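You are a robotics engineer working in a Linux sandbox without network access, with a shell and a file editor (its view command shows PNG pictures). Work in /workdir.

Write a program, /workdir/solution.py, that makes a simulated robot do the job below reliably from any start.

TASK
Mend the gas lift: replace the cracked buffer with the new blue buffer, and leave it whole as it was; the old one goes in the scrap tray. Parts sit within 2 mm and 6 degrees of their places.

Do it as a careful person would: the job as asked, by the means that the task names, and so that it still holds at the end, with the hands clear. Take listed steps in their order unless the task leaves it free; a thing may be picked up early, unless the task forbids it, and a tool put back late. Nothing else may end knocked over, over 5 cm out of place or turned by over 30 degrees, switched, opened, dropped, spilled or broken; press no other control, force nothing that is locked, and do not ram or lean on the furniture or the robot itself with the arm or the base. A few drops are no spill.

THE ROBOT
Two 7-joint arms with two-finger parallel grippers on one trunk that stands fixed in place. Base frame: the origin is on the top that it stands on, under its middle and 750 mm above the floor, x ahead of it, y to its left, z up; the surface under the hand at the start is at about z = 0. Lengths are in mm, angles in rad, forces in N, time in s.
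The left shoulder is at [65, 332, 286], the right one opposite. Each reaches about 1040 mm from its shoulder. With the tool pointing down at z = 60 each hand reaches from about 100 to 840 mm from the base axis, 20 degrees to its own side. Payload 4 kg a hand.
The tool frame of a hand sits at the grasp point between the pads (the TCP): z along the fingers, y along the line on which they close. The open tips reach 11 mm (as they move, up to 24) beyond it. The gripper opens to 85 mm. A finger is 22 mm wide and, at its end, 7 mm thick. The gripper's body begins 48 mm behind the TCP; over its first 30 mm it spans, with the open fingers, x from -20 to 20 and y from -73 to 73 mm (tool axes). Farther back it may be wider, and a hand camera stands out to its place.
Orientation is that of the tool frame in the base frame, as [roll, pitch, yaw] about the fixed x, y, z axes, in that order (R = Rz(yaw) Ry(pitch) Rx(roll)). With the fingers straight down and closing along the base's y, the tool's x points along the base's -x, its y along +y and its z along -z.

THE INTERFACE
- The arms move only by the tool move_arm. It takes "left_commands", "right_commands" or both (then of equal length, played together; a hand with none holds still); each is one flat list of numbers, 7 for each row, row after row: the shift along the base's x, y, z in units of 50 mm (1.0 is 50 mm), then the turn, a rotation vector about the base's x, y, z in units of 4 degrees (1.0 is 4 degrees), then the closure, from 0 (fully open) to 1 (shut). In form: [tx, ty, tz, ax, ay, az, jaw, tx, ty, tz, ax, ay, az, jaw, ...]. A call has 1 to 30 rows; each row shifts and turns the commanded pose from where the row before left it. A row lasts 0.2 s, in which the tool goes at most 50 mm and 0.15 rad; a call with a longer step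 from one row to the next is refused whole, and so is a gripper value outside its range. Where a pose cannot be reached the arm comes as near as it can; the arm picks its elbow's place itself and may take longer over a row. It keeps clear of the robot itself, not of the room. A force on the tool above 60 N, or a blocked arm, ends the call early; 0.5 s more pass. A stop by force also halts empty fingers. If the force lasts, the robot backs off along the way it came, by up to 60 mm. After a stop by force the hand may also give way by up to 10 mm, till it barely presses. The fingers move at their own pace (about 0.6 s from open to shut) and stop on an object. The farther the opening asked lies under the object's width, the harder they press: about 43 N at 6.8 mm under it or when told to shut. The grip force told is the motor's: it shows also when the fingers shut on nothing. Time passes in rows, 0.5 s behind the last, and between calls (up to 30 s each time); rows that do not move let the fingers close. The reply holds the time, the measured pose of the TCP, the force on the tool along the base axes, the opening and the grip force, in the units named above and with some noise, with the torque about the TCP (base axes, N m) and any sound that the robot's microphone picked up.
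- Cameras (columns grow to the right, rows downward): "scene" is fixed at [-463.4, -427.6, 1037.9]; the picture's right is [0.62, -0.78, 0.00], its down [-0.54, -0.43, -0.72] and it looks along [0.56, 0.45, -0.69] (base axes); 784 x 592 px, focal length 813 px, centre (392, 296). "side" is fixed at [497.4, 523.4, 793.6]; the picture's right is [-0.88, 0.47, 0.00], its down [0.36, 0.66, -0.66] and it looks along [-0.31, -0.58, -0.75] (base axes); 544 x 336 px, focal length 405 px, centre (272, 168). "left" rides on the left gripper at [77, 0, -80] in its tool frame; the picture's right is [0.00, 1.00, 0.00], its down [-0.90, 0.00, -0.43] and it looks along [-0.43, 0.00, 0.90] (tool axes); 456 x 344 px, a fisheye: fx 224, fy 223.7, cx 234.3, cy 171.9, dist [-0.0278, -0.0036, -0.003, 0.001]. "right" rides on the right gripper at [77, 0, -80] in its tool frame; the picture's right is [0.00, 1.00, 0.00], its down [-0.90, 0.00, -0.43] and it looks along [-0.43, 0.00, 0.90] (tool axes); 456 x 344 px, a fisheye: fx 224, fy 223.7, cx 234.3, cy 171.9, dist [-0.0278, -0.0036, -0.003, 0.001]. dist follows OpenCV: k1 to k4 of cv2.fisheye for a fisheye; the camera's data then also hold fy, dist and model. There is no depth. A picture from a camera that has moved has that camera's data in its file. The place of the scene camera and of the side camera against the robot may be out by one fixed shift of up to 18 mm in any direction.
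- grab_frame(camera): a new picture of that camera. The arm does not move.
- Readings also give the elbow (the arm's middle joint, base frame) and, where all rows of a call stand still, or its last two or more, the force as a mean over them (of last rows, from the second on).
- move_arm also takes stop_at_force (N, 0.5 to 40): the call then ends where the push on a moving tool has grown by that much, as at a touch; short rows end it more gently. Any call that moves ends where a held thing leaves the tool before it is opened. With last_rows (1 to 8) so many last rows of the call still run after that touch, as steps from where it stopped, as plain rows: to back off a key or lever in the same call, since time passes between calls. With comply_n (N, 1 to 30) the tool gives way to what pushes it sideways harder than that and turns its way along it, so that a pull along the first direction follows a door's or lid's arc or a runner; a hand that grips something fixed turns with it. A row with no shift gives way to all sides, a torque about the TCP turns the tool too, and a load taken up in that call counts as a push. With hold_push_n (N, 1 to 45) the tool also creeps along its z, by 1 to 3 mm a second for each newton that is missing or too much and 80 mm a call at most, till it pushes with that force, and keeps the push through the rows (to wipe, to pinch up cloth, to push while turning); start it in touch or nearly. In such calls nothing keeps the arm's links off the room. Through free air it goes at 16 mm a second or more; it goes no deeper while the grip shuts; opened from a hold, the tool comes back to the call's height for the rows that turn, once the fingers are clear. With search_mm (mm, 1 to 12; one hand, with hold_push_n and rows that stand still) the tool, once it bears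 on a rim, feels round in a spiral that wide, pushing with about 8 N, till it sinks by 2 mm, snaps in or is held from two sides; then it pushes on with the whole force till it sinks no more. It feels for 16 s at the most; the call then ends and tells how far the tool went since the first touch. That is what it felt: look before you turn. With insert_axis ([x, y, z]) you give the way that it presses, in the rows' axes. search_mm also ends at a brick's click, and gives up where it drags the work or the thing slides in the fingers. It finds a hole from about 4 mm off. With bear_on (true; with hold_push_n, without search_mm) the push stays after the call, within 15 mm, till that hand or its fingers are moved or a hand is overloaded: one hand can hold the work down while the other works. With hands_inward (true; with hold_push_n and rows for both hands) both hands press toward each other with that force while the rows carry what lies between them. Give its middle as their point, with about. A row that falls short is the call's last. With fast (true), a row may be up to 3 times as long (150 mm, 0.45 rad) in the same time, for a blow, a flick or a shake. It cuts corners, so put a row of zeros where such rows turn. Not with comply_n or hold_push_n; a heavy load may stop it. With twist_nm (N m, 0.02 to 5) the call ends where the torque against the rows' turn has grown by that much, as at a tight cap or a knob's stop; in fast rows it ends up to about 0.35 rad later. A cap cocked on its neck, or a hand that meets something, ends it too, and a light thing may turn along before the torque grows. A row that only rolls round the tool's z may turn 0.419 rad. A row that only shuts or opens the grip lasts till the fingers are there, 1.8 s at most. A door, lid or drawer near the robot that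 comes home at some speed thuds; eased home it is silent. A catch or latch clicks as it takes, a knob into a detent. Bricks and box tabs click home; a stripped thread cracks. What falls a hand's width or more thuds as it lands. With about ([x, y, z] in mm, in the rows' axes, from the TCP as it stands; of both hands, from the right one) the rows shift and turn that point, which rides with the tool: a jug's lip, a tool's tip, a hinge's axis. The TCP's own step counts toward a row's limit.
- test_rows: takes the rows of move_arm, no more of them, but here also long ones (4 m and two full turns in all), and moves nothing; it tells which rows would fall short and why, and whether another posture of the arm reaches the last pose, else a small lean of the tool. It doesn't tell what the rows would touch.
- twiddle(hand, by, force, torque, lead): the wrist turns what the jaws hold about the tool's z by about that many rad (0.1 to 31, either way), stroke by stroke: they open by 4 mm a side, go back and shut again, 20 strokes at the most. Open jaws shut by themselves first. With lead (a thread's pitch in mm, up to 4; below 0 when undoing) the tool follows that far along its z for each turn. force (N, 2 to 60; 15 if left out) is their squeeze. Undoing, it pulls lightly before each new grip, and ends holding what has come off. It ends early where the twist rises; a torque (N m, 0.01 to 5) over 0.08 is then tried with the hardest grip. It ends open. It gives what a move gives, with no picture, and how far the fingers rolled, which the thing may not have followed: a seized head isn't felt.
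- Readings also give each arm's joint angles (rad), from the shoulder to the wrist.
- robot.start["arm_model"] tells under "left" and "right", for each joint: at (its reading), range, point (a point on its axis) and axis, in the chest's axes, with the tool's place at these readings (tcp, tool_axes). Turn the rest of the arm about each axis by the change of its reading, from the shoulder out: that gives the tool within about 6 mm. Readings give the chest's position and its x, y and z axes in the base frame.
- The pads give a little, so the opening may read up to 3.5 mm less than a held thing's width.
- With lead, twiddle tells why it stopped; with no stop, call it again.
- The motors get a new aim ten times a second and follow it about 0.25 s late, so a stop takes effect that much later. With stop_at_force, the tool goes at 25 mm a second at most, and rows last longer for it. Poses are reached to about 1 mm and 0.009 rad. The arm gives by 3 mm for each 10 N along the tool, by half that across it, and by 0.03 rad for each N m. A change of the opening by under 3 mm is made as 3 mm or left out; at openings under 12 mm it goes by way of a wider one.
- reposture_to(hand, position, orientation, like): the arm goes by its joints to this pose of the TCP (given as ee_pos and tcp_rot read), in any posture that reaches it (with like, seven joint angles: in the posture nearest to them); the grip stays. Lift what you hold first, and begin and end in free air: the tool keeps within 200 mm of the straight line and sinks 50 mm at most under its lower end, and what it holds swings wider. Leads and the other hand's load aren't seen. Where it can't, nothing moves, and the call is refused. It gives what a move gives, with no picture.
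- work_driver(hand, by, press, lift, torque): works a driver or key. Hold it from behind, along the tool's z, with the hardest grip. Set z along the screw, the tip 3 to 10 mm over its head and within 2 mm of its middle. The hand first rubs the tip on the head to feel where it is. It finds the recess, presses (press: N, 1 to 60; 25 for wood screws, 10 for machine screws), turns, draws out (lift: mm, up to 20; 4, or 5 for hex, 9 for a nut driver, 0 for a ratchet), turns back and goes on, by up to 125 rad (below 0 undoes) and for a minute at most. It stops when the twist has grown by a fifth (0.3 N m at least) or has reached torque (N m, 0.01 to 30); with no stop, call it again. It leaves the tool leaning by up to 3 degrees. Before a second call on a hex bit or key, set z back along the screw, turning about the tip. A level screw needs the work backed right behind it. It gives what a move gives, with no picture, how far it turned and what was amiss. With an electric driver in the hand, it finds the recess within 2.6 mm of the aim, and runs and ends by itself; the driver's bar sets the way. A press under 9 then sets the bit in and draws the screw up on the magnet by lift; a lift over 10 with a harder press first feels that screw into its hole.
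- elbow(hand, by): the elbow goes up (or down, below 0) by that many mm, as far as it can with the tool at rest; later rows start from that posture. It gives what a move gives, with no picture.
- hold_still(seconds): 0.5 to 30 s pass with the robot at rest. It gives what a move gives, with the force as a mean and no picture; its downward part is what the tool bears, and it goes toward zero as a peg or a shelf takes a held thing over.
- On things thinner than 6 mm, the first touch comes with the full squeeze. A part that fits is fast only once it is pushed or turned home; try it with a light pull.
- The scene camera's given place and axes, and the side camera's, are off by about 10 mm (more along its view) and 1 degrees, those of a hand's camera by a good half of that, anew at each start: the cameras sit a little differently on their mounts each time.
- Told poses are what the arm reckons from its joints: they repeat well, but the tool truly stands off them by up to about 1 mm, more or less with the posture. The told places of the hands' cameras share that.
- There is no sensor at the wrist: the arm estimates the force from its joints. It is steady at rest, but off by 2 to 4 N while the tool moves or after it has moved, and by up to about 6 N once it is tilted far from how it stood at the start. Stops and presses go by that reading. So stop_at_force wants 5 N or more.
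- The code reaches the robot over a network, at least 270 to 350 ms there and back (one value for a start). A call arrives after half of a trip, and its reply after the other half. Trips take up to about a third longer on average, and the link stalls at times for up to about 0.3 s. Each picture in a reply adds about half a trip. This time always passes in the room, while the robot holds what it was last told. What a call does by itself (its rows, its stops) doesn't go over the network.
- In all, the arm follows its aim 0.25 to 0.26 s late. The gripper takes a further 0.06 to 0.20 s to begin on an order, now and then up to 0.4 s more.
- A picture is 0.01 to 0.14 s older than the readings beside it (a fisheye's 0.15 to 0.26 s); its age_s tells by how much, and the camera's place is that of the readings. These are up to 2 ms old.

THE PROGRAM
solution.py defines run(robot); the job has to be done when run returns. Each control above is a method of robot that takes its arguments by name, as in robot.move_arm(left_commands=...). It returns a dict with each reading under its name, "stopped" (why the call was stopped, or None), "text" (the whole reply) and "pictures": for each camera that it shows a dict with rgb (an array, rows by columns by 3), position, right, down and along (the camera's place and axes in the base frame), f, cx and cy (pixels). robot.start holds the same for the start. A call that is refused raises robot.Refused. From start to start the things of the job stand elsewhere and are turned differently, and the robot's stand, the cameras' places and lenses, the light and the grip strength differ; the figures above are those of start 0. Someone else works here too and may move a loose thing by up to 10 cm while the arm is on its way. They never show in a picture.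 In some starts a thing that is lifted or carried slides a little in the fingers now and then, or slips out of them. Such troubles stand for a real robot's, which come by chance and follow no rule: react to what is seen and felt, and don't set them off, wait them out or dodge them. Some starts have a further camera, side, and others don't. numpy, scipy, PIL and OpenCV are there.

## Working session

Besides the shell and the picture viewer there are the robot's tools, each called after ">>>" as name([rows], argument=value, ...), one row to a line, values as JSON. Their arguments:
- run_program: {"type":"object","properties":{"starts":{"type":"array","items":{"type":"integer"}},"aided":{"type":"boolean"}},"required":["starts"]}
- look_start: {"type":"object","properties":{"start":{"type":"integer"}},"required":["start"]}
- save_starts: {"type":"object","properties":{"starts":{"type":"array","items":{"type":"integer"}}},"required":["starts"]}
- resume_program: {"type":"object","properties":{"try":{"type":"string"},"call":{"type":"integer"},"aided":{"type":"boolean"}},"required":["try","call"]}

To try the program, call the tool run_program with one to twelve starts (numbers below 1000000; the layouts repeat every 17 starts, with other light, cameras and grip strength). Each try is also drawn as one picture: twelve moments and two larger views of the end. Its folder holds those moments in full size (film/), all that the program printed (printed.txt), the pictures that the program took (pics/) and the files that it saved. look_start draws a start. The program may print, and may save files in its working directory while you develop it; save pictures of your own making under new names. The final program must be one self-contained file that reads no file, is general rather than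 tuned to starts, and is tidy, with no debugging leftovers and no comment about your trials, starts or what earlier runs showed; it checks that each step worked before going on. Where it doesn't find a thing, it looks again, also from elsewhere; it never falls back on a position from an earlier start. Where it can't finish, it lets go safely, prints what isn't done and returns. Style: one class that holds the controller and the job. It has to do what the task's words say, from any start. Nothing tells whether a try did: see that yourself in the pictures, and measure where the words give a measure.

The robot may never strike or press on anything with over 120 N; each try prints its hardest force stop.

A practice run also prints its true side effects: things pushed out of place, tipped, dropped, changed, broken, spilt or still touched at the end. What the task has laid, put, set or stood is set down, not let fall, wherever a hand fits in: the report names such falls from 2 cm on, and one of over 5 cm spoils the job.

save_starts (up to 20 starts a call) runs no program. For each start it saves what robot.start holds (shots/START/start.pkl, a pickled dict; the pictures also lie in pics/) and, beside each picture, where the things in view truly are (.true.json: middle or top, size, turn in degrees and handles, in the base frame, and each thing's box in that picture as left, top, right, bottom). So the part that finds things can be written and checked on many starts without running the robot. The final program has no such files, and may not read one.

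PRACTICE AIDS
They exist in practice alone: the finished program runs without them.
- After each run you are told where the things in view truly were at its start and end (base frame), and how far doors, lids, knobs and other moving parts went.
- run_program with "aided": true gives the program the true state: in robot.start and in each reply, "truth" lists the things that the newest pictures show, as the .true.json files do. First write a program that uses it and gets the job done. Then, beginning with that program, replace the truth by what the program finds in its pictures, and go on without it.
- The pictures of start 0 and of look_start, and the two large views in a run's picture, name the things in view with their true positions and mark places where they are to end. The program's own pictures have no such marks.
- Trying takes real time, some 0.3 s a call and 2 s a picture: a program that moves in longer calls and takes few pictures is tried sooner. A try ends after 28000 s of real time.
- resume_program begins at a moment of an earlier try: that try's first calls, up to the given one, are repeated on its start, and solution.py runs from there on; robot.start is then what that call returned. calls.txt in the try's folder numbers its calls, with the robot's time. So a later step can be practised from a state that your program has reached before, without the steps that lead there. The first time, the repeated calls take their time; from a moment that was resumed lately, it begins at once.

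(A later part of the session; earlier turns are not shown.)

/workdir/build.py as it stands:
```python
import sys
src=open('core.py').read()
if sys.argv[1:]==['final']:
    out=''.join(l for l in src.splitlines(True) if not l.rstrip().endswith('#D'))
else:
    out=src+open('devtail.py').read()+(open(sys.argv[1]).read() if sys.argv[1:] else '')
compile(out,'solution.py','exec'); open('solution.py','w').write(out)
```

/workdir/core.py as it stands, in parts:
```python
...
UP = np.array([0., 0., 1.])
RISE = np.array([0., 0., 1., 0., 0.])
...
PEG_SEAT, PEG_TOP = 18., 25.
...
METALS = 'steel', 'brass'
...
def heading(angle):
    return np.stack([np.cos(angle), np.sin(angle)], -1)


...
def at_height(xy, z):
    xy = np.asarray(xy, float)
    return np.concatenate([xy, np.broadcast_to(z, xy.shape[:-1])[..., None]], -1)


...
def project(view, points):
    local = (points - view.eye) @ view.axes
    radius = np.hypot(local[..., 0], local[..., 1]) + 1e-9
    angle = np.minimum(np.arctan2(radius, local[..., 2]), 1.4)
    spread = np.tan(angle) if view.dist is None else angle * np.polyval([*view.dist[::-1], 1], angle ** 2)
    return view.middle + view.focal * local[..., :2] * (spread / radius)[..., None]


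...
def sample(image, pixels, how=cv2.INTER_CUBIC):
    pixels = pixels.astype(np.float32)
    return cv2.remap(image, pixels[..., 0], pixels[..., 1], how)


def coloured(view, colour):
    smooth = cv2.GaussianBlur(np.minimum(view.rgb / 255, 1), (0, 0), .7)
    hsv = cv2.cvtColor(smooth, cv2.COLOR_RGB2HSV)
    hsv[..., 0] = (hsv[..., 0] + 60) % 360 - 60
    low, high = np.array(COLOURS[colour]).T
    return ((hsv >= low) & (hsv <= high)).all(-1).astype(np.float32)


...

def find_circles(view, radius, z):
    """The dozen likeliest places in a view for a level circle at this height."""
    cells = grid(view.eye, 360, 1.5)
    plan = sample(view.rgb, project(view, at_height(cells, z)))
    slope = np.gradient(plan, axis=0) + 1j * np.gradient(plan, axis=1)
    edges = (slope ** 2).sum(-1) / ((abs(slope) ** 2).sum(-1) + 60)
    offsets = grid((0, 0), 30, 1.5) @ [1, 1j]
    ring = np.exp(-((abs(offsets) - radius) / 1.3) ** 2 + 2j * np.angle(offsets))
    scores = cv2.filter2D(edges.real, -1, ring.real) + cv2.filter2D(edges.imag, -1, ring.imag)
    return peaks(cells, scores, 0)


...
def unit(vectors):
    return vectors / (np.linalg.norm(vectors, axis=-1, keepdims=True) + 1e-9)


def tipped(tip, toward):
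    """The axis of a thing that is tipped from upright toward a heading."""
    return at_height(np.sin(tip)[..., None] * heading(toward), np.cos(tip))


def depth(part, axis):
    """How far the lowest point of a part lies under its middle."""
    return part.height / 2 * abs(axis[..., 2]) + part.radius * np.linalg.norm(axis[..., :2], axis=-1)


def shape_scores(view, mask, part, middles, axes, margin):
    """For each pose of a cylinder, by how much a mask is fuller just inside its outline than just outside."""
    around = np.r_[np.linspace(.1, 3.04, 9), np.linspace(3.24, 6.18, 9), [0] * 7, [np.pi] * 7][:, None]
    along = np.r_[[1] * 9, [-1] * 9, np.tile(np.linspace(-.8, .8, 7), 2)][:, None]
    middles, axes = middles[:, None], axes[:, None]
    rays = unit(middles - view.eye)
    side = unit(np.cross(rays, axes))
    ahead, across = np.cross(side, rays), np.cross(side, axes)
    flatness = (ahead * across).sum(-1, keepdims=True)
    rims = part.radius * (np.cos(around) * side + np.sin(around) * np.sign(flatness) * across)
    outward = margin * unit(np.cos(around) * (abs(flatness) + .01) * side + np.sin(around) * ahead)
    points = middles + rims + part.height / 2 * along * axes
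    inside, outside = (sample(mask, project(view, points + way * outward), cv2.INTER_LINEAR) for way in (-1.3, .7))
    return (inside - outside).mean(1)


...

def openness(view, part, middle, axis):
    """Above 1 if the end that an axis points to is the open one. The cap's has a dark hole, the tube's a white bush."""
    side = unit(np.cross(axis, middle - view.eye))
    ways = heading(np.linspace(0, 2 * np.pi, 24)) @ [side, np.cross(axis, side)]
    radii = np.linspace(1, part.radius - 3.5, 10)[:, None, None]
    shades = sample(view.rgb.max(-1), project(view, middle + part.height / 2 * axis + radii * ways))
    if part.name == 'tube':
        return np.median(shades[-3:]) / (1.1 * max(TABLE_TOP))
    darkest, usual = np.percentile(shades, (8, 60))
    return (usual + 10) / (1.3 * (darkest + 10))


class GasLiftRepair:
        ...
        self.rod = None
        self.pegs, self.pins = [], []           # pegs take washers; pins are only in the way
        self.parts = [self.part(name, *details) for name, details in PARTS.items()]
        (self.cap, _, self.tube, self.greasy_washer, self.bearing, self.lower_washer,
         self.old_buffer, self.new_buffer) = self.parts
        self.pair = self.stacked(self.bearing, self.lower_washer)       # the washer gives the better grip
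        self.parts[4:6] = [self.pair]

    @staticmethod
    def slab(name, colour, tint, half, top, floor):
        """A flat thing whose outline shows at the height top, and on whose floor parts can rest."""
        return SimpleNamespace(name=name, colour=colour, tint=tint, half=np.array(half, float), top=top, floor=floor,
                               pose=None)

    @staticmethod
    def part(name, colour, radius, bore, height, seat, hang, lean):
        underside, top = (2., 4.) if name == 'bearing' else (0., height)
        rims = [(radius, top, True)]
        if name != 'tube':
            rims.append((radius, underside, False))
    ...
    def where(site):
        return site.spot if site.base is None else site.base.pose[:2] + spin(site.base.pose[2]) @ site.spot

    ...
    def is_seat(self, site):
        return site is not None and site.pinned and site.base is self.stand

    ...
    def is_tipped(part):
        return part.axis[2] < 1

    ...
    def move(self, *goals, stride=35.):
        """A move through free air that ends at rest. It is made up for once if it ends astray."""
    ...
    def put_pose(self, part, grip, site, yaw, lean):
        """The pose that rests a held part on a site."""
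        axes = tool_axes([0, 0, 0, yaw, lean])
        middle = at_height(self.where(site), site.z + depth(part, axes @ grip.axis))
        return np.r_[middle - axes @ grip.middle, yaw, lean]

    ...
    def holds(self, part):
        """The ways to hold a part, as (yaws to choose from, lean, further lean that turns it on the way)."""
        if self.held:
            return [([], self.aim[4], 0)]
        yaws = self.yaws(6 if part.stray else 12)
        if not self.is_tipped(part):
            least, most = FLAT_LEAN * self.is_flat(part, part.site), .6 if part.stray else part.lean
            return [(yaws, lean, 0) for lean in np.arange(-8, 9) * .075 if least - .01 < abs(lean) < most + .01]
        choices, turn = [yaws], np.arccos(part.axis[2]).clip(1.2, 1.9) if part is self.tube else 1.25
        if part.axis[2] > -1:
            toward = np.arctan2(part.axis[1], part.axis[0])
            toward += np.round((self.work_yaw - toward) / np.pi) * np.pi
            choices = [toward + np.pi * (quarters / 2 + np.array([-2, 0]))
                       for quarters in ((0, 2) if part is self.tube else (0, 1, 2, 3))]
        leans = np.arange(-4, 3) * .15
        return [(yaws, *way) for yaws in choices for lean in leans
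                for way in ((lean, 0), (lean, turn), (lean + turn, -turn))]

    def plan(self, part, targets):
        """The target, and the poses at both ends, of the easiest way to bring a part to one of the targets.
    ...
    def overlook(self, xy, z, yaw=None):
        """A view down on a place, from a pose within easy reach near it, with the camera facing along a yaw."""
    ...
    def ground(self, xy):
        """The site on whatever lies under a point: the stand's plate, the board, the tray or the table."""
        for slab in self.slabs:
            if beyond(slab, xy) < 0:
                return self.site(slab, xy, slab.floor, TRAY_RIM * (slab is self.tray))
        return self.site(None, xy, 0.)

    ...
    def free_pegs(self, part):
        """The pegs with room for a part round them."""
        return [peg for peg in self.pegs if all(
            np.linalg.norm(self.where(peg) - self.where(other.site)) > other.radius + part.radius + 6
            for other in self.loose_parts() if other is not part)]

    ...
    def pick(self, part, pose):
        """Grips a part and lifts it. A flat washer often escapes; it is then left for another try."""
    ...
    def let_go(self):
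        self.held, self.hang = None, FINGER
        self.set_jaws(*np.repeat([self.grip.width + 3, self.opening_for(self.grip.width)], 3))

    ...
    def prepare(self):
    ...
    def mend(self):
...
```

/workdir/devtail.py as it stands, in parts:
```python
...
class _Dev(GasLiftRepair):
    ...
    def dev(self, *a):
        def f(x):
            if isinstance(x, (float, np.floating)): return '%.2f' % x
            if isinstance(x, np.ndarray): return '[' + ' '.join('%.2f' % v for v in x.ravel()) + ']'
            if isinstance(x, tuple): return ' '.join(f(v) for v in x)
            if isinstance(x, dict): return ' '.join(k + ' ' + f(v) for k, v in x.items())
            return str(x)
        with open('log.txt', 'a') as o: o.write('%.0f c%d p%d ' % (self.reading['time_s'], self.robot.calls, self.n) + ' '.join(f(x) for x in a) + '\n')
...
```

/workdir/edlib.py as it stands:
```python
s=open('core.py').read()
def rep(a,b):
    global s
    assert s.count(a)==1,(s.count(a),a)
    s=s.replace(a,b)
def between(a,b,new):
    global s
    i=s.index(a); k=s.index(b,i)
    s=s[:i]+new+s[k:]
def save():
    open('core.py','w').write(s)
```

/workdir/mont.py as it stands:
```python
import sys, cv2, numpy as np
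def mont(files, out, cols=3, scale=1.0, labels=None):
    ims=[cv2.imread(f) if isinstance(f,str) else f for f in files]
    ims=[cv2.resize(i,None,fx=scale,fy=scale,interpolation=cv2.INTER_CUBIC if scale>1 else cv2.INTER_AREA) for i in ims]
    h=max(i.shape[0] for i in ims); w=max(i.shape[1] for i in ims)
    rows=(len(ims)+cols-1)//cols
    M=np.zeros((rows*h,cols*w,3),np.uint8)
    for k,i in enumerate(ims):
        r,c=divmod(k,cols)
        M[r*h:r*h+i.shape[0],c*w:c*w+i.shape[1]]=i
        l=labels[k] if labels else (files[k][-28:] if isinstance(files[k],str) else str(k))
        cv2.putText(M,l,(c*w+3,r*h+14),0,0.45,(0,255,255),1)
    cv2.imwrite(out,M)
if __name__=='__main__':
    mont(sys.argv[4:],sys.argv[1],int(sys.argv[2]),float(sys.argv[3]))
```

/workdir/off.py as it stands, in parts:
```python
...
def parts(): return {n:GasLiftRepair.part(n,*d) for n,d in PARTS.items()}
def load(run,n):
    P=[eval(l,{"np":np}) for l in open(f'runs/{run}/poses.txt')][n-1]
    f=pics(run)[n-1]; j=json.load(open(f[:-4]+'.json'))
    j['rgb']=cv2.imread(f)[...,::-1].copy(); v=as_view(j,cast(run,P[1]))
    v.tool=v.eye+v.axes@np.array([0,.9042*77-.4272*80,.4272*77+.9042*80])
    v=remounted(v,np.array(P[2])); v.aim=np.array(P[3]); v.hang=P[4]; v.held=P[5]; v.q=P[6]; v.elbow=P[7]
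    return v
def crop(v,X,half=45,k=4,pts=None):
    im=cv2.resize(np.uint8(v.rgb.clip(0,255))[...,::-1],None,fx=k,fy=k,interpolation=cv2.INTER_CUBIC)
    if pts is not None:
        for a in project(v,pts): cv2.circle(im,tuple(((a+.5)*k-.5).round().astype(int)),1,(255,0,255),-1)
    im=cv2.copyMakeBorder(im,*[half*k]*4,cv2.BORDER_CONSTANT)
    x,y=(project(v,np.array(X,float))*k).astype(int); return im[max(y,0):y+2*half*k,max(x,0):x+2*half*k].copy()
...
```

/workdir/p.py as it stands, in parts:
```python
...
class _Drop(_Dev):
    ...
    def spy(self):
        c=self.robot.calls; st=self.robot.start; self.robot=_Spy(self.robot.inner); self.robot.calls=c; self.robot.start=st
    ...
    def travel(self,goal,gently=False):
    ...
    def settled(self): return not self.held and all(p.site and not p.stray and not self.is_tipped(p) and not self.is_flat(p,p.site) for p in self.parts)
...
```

View /workdir/v/a.png

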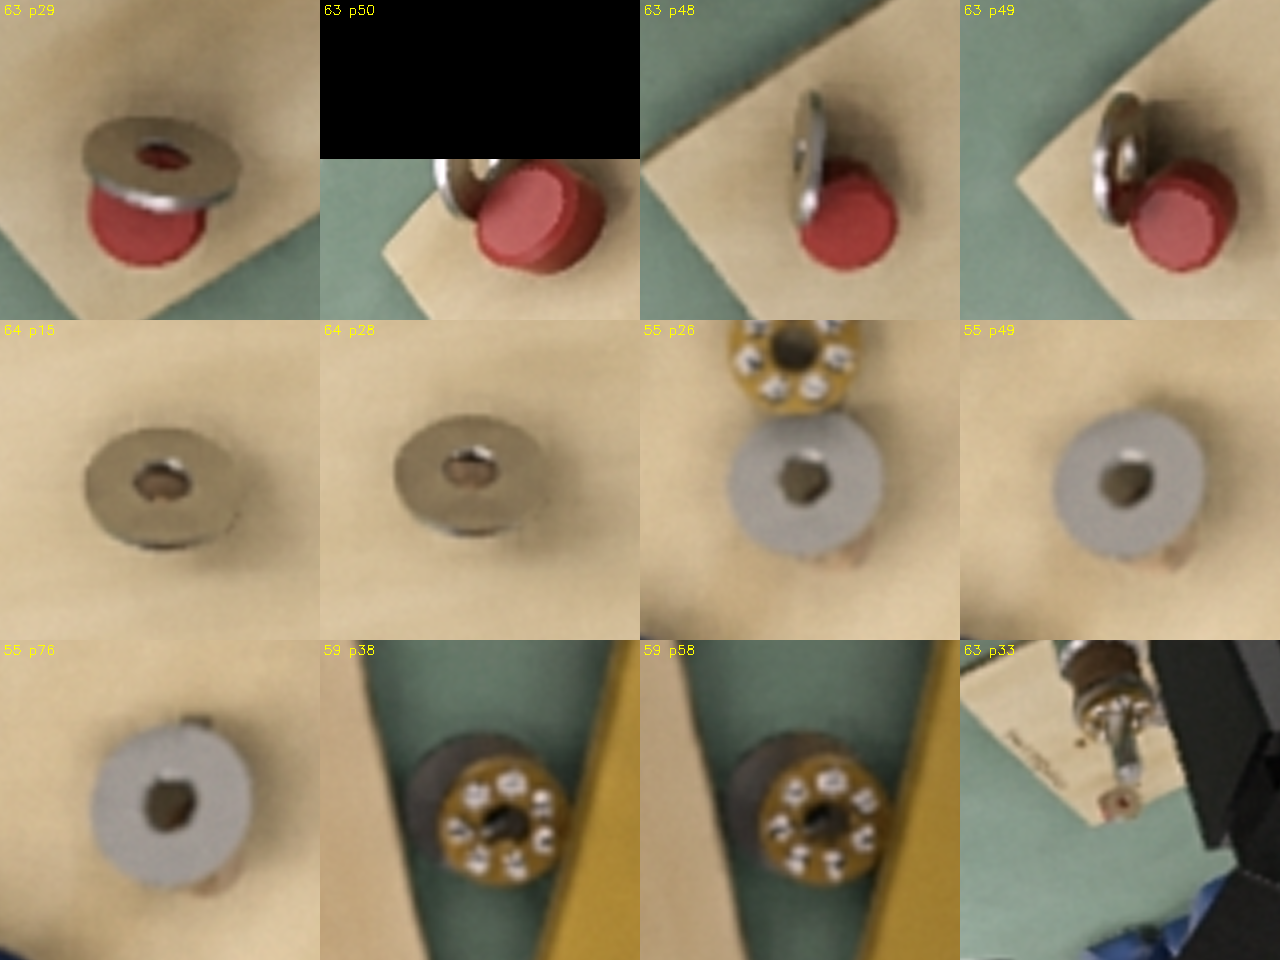

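```bash
cd /workdir && cp core.py core_v11.py && cat > e1.py <<'E'
from edlib import *
between('def shape_scores(','def openness(','''def outline(view, radius, height, middles, axes):
    """For each pose of a cylinder, points round its outline in a view, and the directions out of it and along it."""
    around = np.r_[np.linspace(.1, 3.04, 9), np.linspace(3.24, 6.18, 9), [0] * 7, [np.pi] * 7][:, None]
    along = np.r_[[1] * 9, [-1] * 9, np.tile(np.linspace(-.8, .8, 7), 2)][:, None]
    middles, axes = middles[:, None], axes[:, None]
    rays = unit(middles - view.eye)
    side = unit(np.cross(rays, axes))
    ahead, across = np.cross(side, rays), np.cross(side, axes)
    flatness = (ahead * across).sum(-1, keepdims=True)
    rims = radius * (np.cos(around) * side + np.sin(around) * np.sign(flatness) * across)
    outward = unit(np.cos(around) * (abs(flatness) + .01) * side + np.sin(around) * ahead)
    return middles + rims + height / 2 * along * axes, outward, np.cross(rays, outward)


def patch_scores(view, mask, part, middles, axes, margin):
    """For each pose of a part, by how much a mask is fuller just inside its outline than just outside."""
    points, outward, _ = outline(view, part.radius, part.height, middles, axes)
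    inside, outside = (sample(mask, project(view, points + way * margin * outward), cv2.INTER_LINEAR)
                       for way in (-1.3, .7))
    return (inside - outside).mean(1)


def ring_scores(view, image, part, middles, axes, margin):
    """For each pose of a shiny ring, how well edges in an image follow its outline and the mouth of its bore."""
    mouths = middles + part.height / 2 * axes * np.sign(((view.eye - middles) * axes).sum(1, keepdims=True))
    lines = outline(view, part.radius, part.height, middles, axes), outline(view, part.bore, 0, mouths, axes)
    points, *ways = (np.concatenate([outer[:, :18], inner[:, :18:2]], 1) for outer, inner in zip(*lines))
    across, along = (np.linalg.norm(np.subtract(*(
        sample(image, project(view, points + step * way), cv2.INTER_LINEAR) for step in (-margin, margin))), axis=-1)
        for way in np.multiply(ways, .5))
    return ((across - along) / (across + along + 20)).mean(1)


def fit_shape(views, part, xy, ground, tips):
    """The score, middle and axis of a part that rests on ground(xy) near xy, within a range of tips."""
    random, metal = np.random.default_rng(0), part.colour in METALS
    images = [cv2.GaussianBlur(view.rgb if metal else coloured(view, part.colour), (0, 0), .8) for view in views]
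    size, judge = max(part.radius, part.height / 3), ring_scores if metal else patch_scores
    poses = np.r_[xy, np.mean(tips), 0] + random.uniform(-1, 1, (5000, 4)) * [size, size, np.ptp(tips) / 2, np.pi]
    for scale in np.geomspace(1, .06, 9):
        poses[:, 2] = poses[:, 2].clip(*tips)
        axes = tipped(poses[:, 2], poses[:, 3])
        lowest = part.radius * axes[:, 2:] * unit(axes[:, :2]) - part.height / 2 * axes[:, :2] * (poses[:, 2:3] < 1.55)
        middles = at_height(poses[:, :2], ground(poses[:, :2] + lowest) + depth(part, axes))
        margin = part.radius * max(.3 * scale, .1)
        scores = np.mean([judge(*seen, part, middles, axes, margin) for seen in zip(views, images)], 0)
        best = np.argsort(-scores)[:60]
        poses = np.repeat(poses[best], 25, 0) + random.normal(0, scale, (1500, 4)) * [.2 * size, .2 * size, .3, .4]
    return scores[best[0]], middles[best[0]], axes[best[0]]


''')
save()
E
python3 e1.py && cat > t51.py <<'E'
from off import *
import time
P=parts(); W=P['top washer']
C=[('061_start63',[29],(479.3,-534.1),(479,-528,22),81),('061_start63',[48,49],(367,-462),(353,-452,22),90),
('061_start64',[15],(181.8,106),(187,110,21),61),('061_start64',[28,17],(181,109),(187,110,21),61),('061_start55',[26],(520.4,-393),(519,-386,18),42),('061_start55',[49,76],(520.6,-393),(520,-386,18),41)]
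ims=[]
for r,ns,xy,X,tilt in C:
    V=[load(r,n) for n in ns]
    for tips in ((0,0),(.3,np.pi/2)):
        t=time.time(); s,m,a=fit_shape(V,W,np.array(xy),lambda p:9+0*p[:,0],tips)
        print(r,ns,tips,round(s,2),m-X,np.degrees(np.arccos(a[2])).round(),tilt,round(time.time()-t,1))
    for v in V:
        pts=np.r_[outline(v,13,2,m[None],a[None])[0][0],outline(v,5,0,m[None],a[None])[0][0]]
        ims.append(crop(v,X,40,4,pts))
mont(ims,'v/a.png',5)
E
python3 t51.py
```

```text
061_start63 [29] (0, 0) 0.3 [  1.19  -1.13 -12.  ] 0.0 81 0.3
061_start63 [29] (0.3, 1.5707963267948966) 0.54 [ 16.05 -18.23  -0.91] 64.0 81 0.2
061_start63 [48, 49] (0, 0) 0.22 [ 15.32 -12.56 -12.  ] 0.0 90 0.4
061_start63 [48, 49] (0.3, 1.5707963267948966) 0.31 [12.58 -6.65 -2.87] 47.0 90 0.4
061_start64 [15] (0, 0) 0.33 [ -3.33  -2.7  -11.  ] 0.0 61 0.2
061_start64 [15] (0.3, 1.5707963267948966) 0.5 [-0.83 -0.38 -0.2 ] 60.0 61 0.2
061_start64 [28, 17] (0, 0) 0.24 [ -2.55   0.24 -11.  ] 0.0 61 0.4
061_start64 [28, 17] (0.3, 1.5707963267948966) 0.33 [-0.37  0.1  -0.92] 54.0 61 0.4
061_start55 [26] (0, 0) 0.37 [-0.86 -2.57 -8.  ] 0.0 42 0.2
061_start55 [26] (0.3, 1.5707963267948966) 0.45 [ 0.26 -0.39  0.14] 40.0 42 0.2
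061_start55 [49, 76] (0, 0) 0.44 [-1.59 -3.44 -8.  ] 0.0 41 0.4
061_start55 [49, 76] (0.3, 1.5707963267948966) 0.51 [ 0.17 -0.35  0.82] 44.0 41 0.4
```

View /workdir/v/a.png

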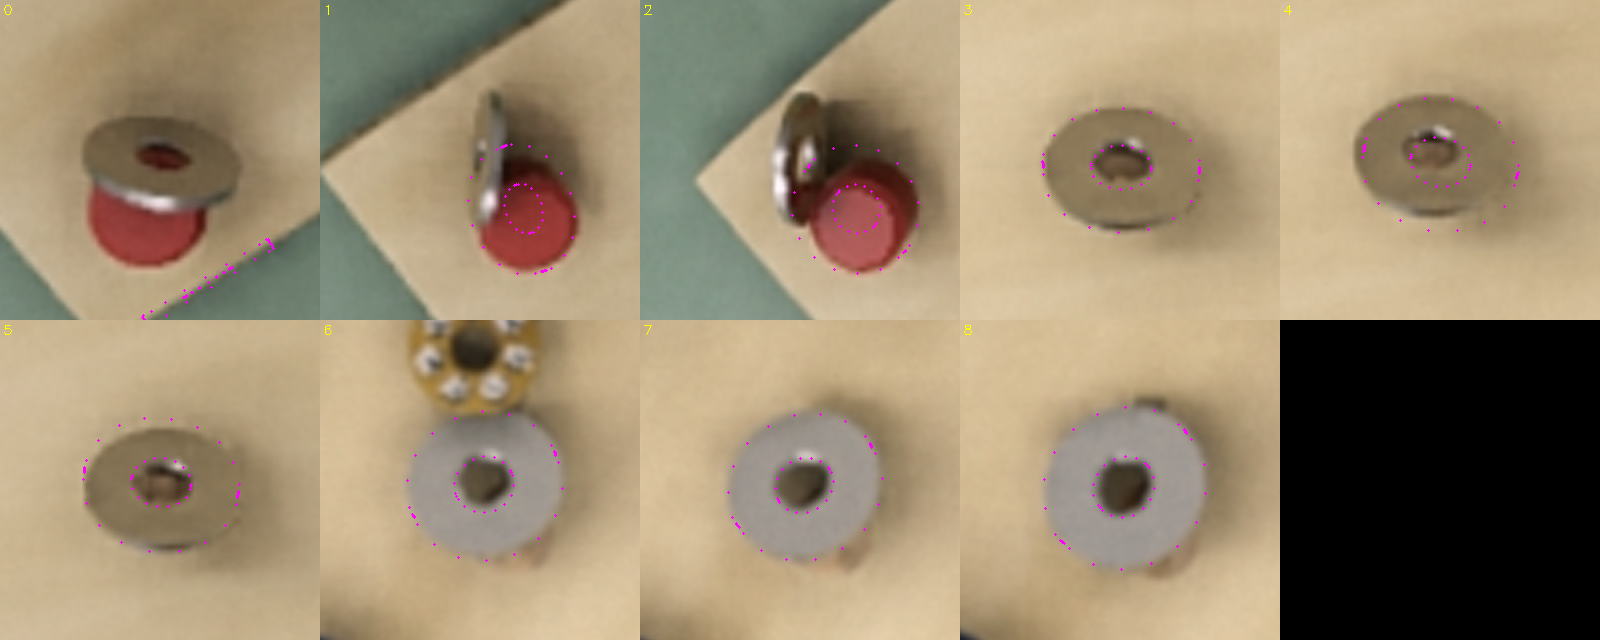

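```bash
cd /workdir && cat > t52.py <<'E'
from off import *
P=parts(); W=P['top washer']
for r,ns,X in (('061_start64',[15,17,28,30,42,44,55,57],(187,110,21)),('061_start55',[26,29,49,52,68,71,76],(519.5,-386,18))):
  for n in ns:
    v=load(r,n); s,m,a=fit_shape([v],W,np.array(X[:2]),lambda p:9+0*p[:,0],(.5,1.2))
    print(r,n,v.aim,v.tool-v.aim[:3],round(s,2),m-X,np.degrees([np.arccos(a[2]),np.arctan2(a[1],a[0])]).round())
E
python3 t52.py; grep calib runs/061_start64/log.txt; python3 - <<'E'
import json,glob
f=sorted(glob.glob('/workdir/runs/061_start64/pics/*.json'))
print(f[:12]); 
E
```

```text
061_start64 15 [160.7   86.16  77.    -2.4    0.  ] [-0.19 -0.31 -0.11] 0.5 [-0.78 -0.4  -0.16] [61. 40.]
061_start64 17 [161.71  85.    77.    -2.4    0.  ] [ 0.02 -0.05  0.26] 0.45 [-1.12 -0.26 -0.07] [62. 46.]
061_start64 28 [161.58  86.13  77.    -2.4    0.  ] [-0.62 -0.04  0.25] 0.47 [-0.14  2.65 -0.15] [61. 45.]
061_start64 30 [162.5  86.1  77.   -2.4   0. ] [-0.5  -0.45 -0.05] 0.48 [ 0.15  2.42 -0.26] [60. 43.]
061_start64 42 [160.82  86.54  77.    -2.4    0.  ] [-1.06 -0.44 -0.21] 0.45 [-0.56  1.66 -0.07] [62. 38.]
061_start64 44 [161.41  86.51  77.    -2.4    0.  ] [ 0.17 -0.42 -0.02] 0.48 [-0.14  1.87 -0.48] [58. 45.]
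061_start64 55 [160.33  85.    77.    -2.4    0.  ] [-0.13 -0.21  0.19] 0.47 [-0.41  1.72 -0.11] [61. 35.]
061_start64 57 [161.4   86.58  77.    -2.4    0.  ] [ 0.19 -0.49  0.49] 0.48 [ 0.13  1.54 -0.17] [61. 39.]
061_start55 26 [ 519.5  -413.24   78.     -1.9     0.  ] [ 0.18  0.33 -0.44] 0.45 [-0.39 -0.41  0.01] [39. 79.]
061_start55 29 [ 521.55 -413.98   77.     -1.9     0.  ] [ 0.31  0.07 -0.53] 0.43 [ 0.41 -0.59  1.3 ] [48. 88.]
061_start55 49 [ 522.9  -414.82   77.     -1.9     0.  ] [ 0.17 -0.57  0.6 ] 0.52 [ 0.44 -0.16  0.74] [44. 86.]
061_start55 52 [ 520.56 -414.2    77.     -1.9     0.  ] [0.43 0.02 0.47] 0.52 [ 0.63 -0.28  1.01] [46. 90.]
061_start55 68 [ 521.05 -413.18   77.     -1.9     0.  ] [ 0.05 -0.09  0.1 ] 0.54 [ 0.59 -0.39  0.59] [43. 86.]
061_start55 71 [ 520.79 -413.06   77.     -1.9     0.  ] [ 0.25  0.49 -0.1 ] 0.51 [ 0.67 -0.44  0.81] [44. 84.]
061_start55 76 [ 529.98 -404.5    63.     -1.9     0.  ] [-0.18 -0.47 -0.4 ] 0.54 [ 0.17 -1.67 -1.89] [29. 11.]
44 c31 p7 calibration 7 0.91 [3.04 -2.20 -6.71] [6.22 10.43 3.64] [303.35 296.89 1.04 187.15 102.62 1.00 94.66 100.44 -0.77 0.04]
['/workdir/runs/061_start64/pics/000_left.json', '/workdir/runs/061_start64/pics/000_right.json', '/workdir/runs/061_start64/pics/000_scene.json', '/workdir/runs/061_start64/pics/000_side.json', '/workdir/runs/061_start64/pics/009_left.json', '/workdir/runs/061_start64/pics/014_left.json', '/workdir/runs/061_start64/pics/019_left.json', '/workdir/runs/061_start64/pics/023_left.json', '/workdir/runs/061_start64/pics/028_left.json', '/workdir/runs/061_start64/pics/033_left.json', '/workdir/runs/061_start64/pics/038_left.json', '/workdir/runs/061_start64/pics/044_left.json']
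```

```bash
cd /workdir && cat > t53.py <<'E'
from off import *
for r,ns in (('061_start64',[7,15,17,22,28,30,42,55,68,81]),('061_start55',[7,21,26,29,49,68,76,90])):
  for n in ns:
    v=load(r,n); print(r,n,v.aim,v.q,v.elbow)
E
python3 t53.py; grep -c REFUSED runs/061_start*/log.txt | tr '\n' ' '; grep REFUSED runs/061_start55/log.txt | tail -3 | cut -c1-520
```

```text
061_start64 7 [294.  299.2 265.   -2.4   0. ] [0.134, -0.126, 0.01, 2.119, 0.0, 1.145, -0.876] [7.9, 342.0, 703.1]
061_start64 15 [160.7   86.16  77.    -2.4    0.  ] [0.84, 0.403, -0.421, 2.393, 0.412, 0.408, -2.358] [172.9, 212.9, 674.1]
061_start64 17 [161.71  85.    77.    -2.4    0.  ] [0.82, 0.405, -0.438, 2.391, 0.422, 0.41, -2.363] [176.0, 214.9, 674.1]
061_start64 22 [188.07 143.16 280.    -2.4    0.  ] [-0.098, -0.241, -0.822, 2.075, -0.185, 1.239, -1.396] [-44.9, 327.0, 693.0]
061_start64 28 [161.58  86.13  77.    -2.4    0.  ] [-1.133, -0.726, -1.82, 2.381, -1.014, 0.857, -0.702] [-72.9, 79.1, 597.1]
061_start64 30 [162.5  86.1  77.   -2.4   0. ] [-1.147, -0.709, -1.847, 2.377, -1.004, 0.834, -0.717] [-67.0, 81.7, 601.1]
061_start64 42 [160.82  86.54  77.    -2.4    0.  ] [-1.705, -0.387, -2.704, 2.398, -0.405, 0.421, -1.401] [64.0, 167.2, 674.0]
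061_start64 55 [160.33  85.    77.    -2.4    0.  ] [-1.682, -0.391, -2.676, 2.395, -0.422, 0.428, -1.384] [60.9, 165.9, 674.0]
061_start64 68 [160.38  86.16  77.9   -2.4    0.  ] [-1.663, -0.391, -2.655, 2.395, -0.436, 0.433, -1.37] [57.9, 166.0, 674.0]
061_start64 81 [161.06  85.93  77.    -2.4    0.  ] [-1.676, -0.393, -2.658, 2.395, -0.442, 0.433, -1.356] [60.2, 164.9, 673.0]
061_start55 7 [ 394.  -160.   265.    -1.9    0. ] [0.977, 0.223, 0.632, 1.784, -0.143, 1.182, 0.939] [119.0, -254.1, 695.0]
061_start55 21 [ 569.46 -355.81   77.     -1.9     0.  ] [0.298, 0.782, 0.581, 1.604, -0.506, 0.911, 1.707] [348.1, -248.0, 582.0]
061_start55 26 [ 519.5  -413.24   78.     -1.9     0.  ] [0.187, 0.703, 0.564, 1.768, -0.49, 0.815, 1.854] [331.2, -284.9, 605.1]
061_start55 29 [ 521.55 -413.98   77.     -1.9     0.  ] [0.182, 0.707, 0.559, 1.759, -0.487, 0.815, 1.848] [332.0, -286.9, 604.1]
061_start55 49 [ 522.9  -414.82   77.     -1.9     0.  ] [0.354, 0.806, 0.878, 1.759, -0.752, 0.951, 2.08] [351.2, -231.0, 574.0]
061_start55 68 [ 521.05 -413.18   77.     -1.9     0.  ] [2.231, -1.112, 1.82, 1.775, 1.154, 1.258, 0.503] [300.0, -618.1, 476.9]
061_start55 76 [ 529.98 -404.5    63.     -1.9     0.  ] [2.244, -1.321, 1.62, 1.761, 1.337, 1.478, 0.396] [323.2, -640.1, 395.9]
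061_start55 90 [ 391.07 -414.3   280.     -1.9     0.  ] [1.936, -0.983, 1.122, 1.854, 0.869, 1.761, 0.382] [192.0, -650.9, 524.0]
runs/061_start55/log.txt:205 runs/061_start56/log.txt:0 runs/061_start57/log.txt:0 runs/061_start58/log.txt:0 runs/061_start59/log.txt:207 runs/061_start60/log.txt:0 runs/061_start61/log.txt:1 runs/061_start62/log.txt:0 runs/061_start63/log.txt:47 runs/061_start64/log.txt:10 runs/061_start66/log.txt:0 runs/061_start68/log.txt:0 1137 c869 p147 REFUSED [351.99 -503.84 128.85 -2.11 -0.22] 19 right hand would fall short: row 4, 5, 6, 7, 8, 9, 10, 11, 12 (row 4: joint 1 at its end (1 is at the shoulder); short by 8.0 mm and 0.017 rad; another posture of the arm reaches the last pose)
1137 c870 p147 REFUSED [287.86 -470.72 128.85 -2.11 0.22] 19 right hand would fall short: row 7, 8, 9, 10, 11 (row 7: joint 1 at its end (1 is at the shoulder); short by 45.0 mm and 0.035 rad; another posture of the arm reaches the last pose)
1137 c871 p147 REFUSED [347.86 -510.72 128.85 -2.11 0.22] 19 right hand would fall short: row 7, 8, 9, 10, 11 (row 7: joint 1 at its end (1 is at the shoulder); short by 45.0 mm and 0.035 rad; another posture of the arm reaches the last pose)
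```

```bash
cd /workdir && cat > e2.py <<'E'
from edlib import *
between('def outline(','def openness(','''def outline(view, radius, height, middles, axes):
    """For each pose of a cylinder, points round its outline in a view, and the directions out of it."""
    around = np.r_[np.linspace(.1, 3.04, 9), np.linspace(3.24, 6.18, 9), [0] * 7, [np.pi] * 7][:, None]
    along = np.r_[[1] * 9, [-1] * 9, np.tile(np.linspace(-.8, .8, 7), 2)][:, None]
    middles, axes = middles[:, None], axes[:, None]
    rays = unit(middles - view.eye)
    side = unit(np.cross(rays, axes))
    ahead, across = np.cross(side, rays), np.cross(side, axes)
    flatness = (ahead * across).sum(-1, keepdims=True)
    rims = radius * (np.cos(around) * side + np.sin(around) * np.sign(flatness) * across)
    outward = unit(np.cos(around) * (abs(flatness) + .01) * side + np.sin(around) * ahead)
    return middles + rims + height / 2 * along * axes, outward


def patch_scores(view, part, middles, axes, margin):
    """For each pose of a part, by how much more of its colour shows just inside its outline than just outside."""
    mask = cv2.GaussianBlur(coloured(view, part.colour), (0, 0), .8)
    points, outward = outline(view, part.radius, part.height, middles, axes)
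    inside, outside = (sample(mask, project(view, points + way * margin * outward), cv2.INTER_LINEAR)
                       for way in (-1.3, .7))
    return (inside - outside).mean(1)


def ring_scores(view, part, middles, axes, margin):
    """For each pose of a shiny ring, how well edges follow its outline and the mouth of its bore. Red ones don't."""
    edges = edge_field(cv2.GaussianBlur(view.rgb, (0, 0), .6)) * (1 - cv2.dilate(coloured(view, 'red'), np.ones((3, 3))))
    edges = cv2.GaussianBlur(np.dstack([edges.real, edges.imag]), (0, 0), .6 * margin)
    mouths = middles + part.height / 2 * axes * np.sign(((view.eye - middles) * axes).sum(1, keepdims=True))
    lines = outline(view, part.radius, part.height, middles, axes), outline(view, part.bore, 0, mouths, axes)
    points, outward = (np.concatenate([outer[:, :18], inner[:, :18:2]], 1) for outer, inner in zip(*lines))
    pixels, beside = project(view, np.array([points, points + .1 * outward]))
    normals = np.angle((beside - pixels) @ [1, 1j])
    return (sample(edges, pixels, cv2.INTER_LINEAR) * heading(2 * normals)).sum(-1).mean(1)


def fit_shape(views, part, xy, ground, tips):
    """The score, middle and axis of a part that rests on ground(xy) near xy, within a range of tips."""
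    random = np.random.default_rng(0)
    size, judge = max(part.radius, part.height / 3), ring_scores if part.colour in METALS else patch_scores
    poses = np.r_[xy, np.mean(tips), 0] + random.uniform(-1, 1, (5000, 4)) * [size, size, np.ptp(tips) / 2, np.pi]
    for scale in np.geomspace(1, .06, 9):
        poses[:, 2] = poses[:, 2].clip(*tips)
        axes = tipped(poses[:, 2], poses[:, 3])
        lowest = part.radius * axes[:, 2:] * unit(axes[:, :2]) - part.height / 2 * axes[:, :2] * (poses[:, 2:3] < 1.55)
        middles = at_height(poses[:, :2], ground(poses[:, :2] + lowest) + depth(part, axes))
        scores = np.mean([judge(view, part, middles, axes, part.radius * max(.3 * scale, .1)) for view in views], 0)
        best = np.argsort(-scores)[:60]
        poses = np.repeat(poses[best], 25, 0) + random.normal(0, scale, (1500, 4)) * [.2 * size, .2 * size, .3, .4]
    return scores[best[0]], middles[best[0]], axes[best[0]]


''')
rep('''def find_circles(''','''def edge_field(image):
    """The crests of an image's edges, as complex numbers up to 1 at twice the angle of their normals."""
    slope = np.gradient(image, axis=1) + 1j * np.gradient(image, axis=0)
    return (slope ** 2).sum(-1) / (cv2.dilate((abs(slope) ** 2).sum(-1), np.ones((3, 3))) + 60)


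def find_circles(''')
save()
E
python3 e2.py && sed -i 's/\[28,17\]/[15,17]/' t51.py && python3 t51.py
```

```text
061_start63 [29] (0, 0) 0.15 [  1.46  -3.28 -12.  ] 0.0 81 0.3
061_start63 [29] (0.3, 1.5707963267948966) 0.44 [ 17.9  -17.36  -0.92] 63.0 81 0.3
061_start63 [48, 49] (0, 0) 0.14 [  8.78   0.41 -12.  ] 0.0 90 0.6
061_start63 [48, 49] (0.3, 1.5707963267948966) 0.28 [18.14  8.82  0.04] 86.0 90 0.5
061_start64 [15] (0, 0) 0.26 [ -3.64  -2.47 -11.  ] 0.0 61 0.3
061_start64 [15] (0.3, 1.5707963267948966) 0.41 [-0.57 -0.3  -0.15] 61.0 61 0.3
061_start64 [15, 17] (0, 0) 0.25 [ -3.55  -2.62 -11.  ] 0.0 61 0.6
061_start64 [15, 17] (0.3, 1.5707963267948966) 0.39 [-0.44 -0.54 -0.16] 61.0 61 0.6
061_start55 [26] (0, 0) 0.34 [-0.89 -2.66 -8.  ] 0.0 42 0.3
061_start55 [26] (0.3, 1.5707963267948966) 0.41 [0.61 0.38 1.25] 47.0 42 0.3
061_start55 [49, 76] (0, 0) 0.4 [-1.56 -3.25 -8.  ] 0.0 41 0.5
061_start55 [49, 76] (0.3, 1.5707963267948966) 0.48 [ 0.07 -0.15  0.69] 44.0 41 0.5
```

View /workdir/v/a.png

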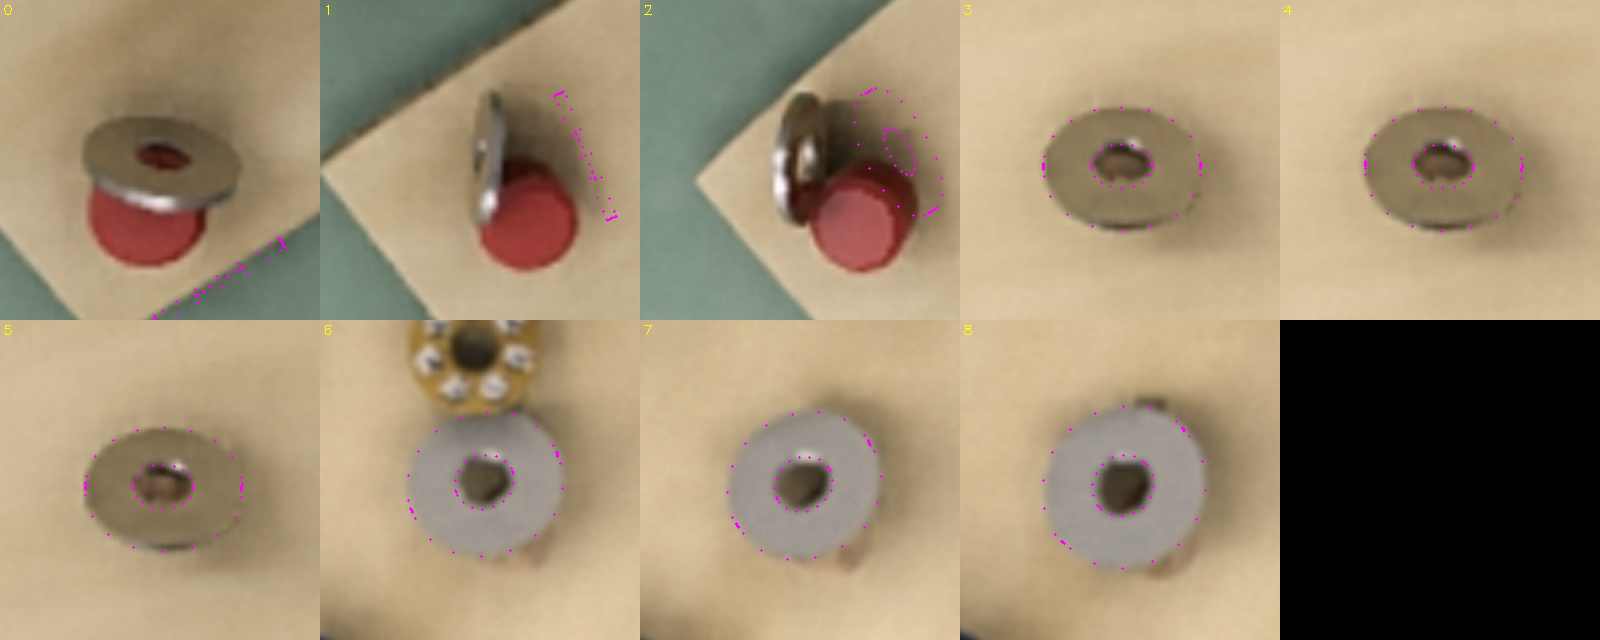

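```bash
cd /workdir && cat > e3.py <<'E'
from edlib import *
rep('''    @staticmethod
    def is_flat(part, site):
        return part.height < 3 and site.z < PEG_SEAT
''','''    def is_flat(self, part, site):
        return part.height < 3 and site.z < PEG_SEAT and not self.is_tipped(part)
''')
rep("for quarters in ((0, 2) if part is self.tube else (0, 1, 2, 3))]","for quarters in ((0, 1, 2, 3) if 10 < part.height < 20 else (0, 2))]")
save()
E
python3 e3.py
cat > p20.py <<'E'
import json
class _P(_Drop):
    def examine(self,part,site):
        if part.colour!='steel' or site.z>50: return super().examine(part,site)
        _Drop.examine(self,part,site)
        if part.site: return
        xy=self.where(site); first=self.n
        for k in range(4): self.overlook(xy+55*heading(self.work_yaw+k*np.pi/2),100)
        T=[t for t in self.robot.truth if t['name']=='thrust washer' and t['centre'][2]<50]
        if not T: return
        t=min(T,key=lambda t:np.linalg.norm(np.array(t['centre'][:2])-xy))
        self.dev('DATA',json.dumps(dict(first=first,xy=xy.tolist(),centre=list(t['centre']),tilt=t['tilt'],cap=self.where(self.cap.site).tolist())))
        c=np.array(t['centre'],float); tilt=np.radians(min(t['tilt'],180-t['tilt']))
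        if tilt>.3 and np.linalg.norm(c[:2]-xy)<25:
            d=c[:2]-self.support; 
            s,m,a=fit_shape([self.overlook(c[:2],80)],part,c[:2],self.floors,(tilt-.05,tilt+.05))
            self.dev('FIT',s,m-c,np.arctan2(a[1],a[0]),np.arctan2(d[1],d[0]))
            a=tipped(tilt,np.arctan2(d[1],d[0]))
            g=self.ground(c[:2]); part.site,part.axis=self.site(g.base,c[:2],c[2]-depth(part,a),g.top),a
def run(robot):
    j=_P(robot); j.spy()
    key=int(abs(robot.start['pictures']['scene']['position'][0])*100+abs(robot.start['pictures']['scene']['position'][1])*10)
    j.random=np.random.default_rng(key); W=j.parts[1]
    try:
        j.prepare()
        j.until=lambda: j.settled() and not j.is_seat(W.site)
        j.mend()
        for k in range(4):
            if j.reading['time_s']>900: break
            target,start,end=j.plan(W,j.free_pegs(W)); j.pick(W,start)
            if not j.held: continue
            on_cap=k%2==0
            site=j.site(j.board,j.where(j.cap.site),23.) if on_cap else target
            j.support=j.where(site)
            off=(j.random.uniform(10.5,13) if on_cap else j.random.uniform(5.5,9))*heading(j.random.uniform(0,6.28))
            pose=j.put_pose(W,j.grip,site,*end[3:])+np.r_[off,j.random.uniform(12,30),0,0]
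            j.travel(pose+20*RISE); j.move(pose); j.let_go(); j.move(pose+20*RISE)
            j.dev('LET FALL',on_cap,off)
            W.leads=[site]; W.stray=True
            for p in j.parts: p.effort=0
            W.effort=15
            j.mend(); j.dev('RECOVERED',W.effort-15)
    except RuntimeError as e: j.dev('GAVE UP',e)
    j.dev('END')
E
cat pdrop.py p20.py > p.py; python3 build.py p.py
```

```text
(no output)
```

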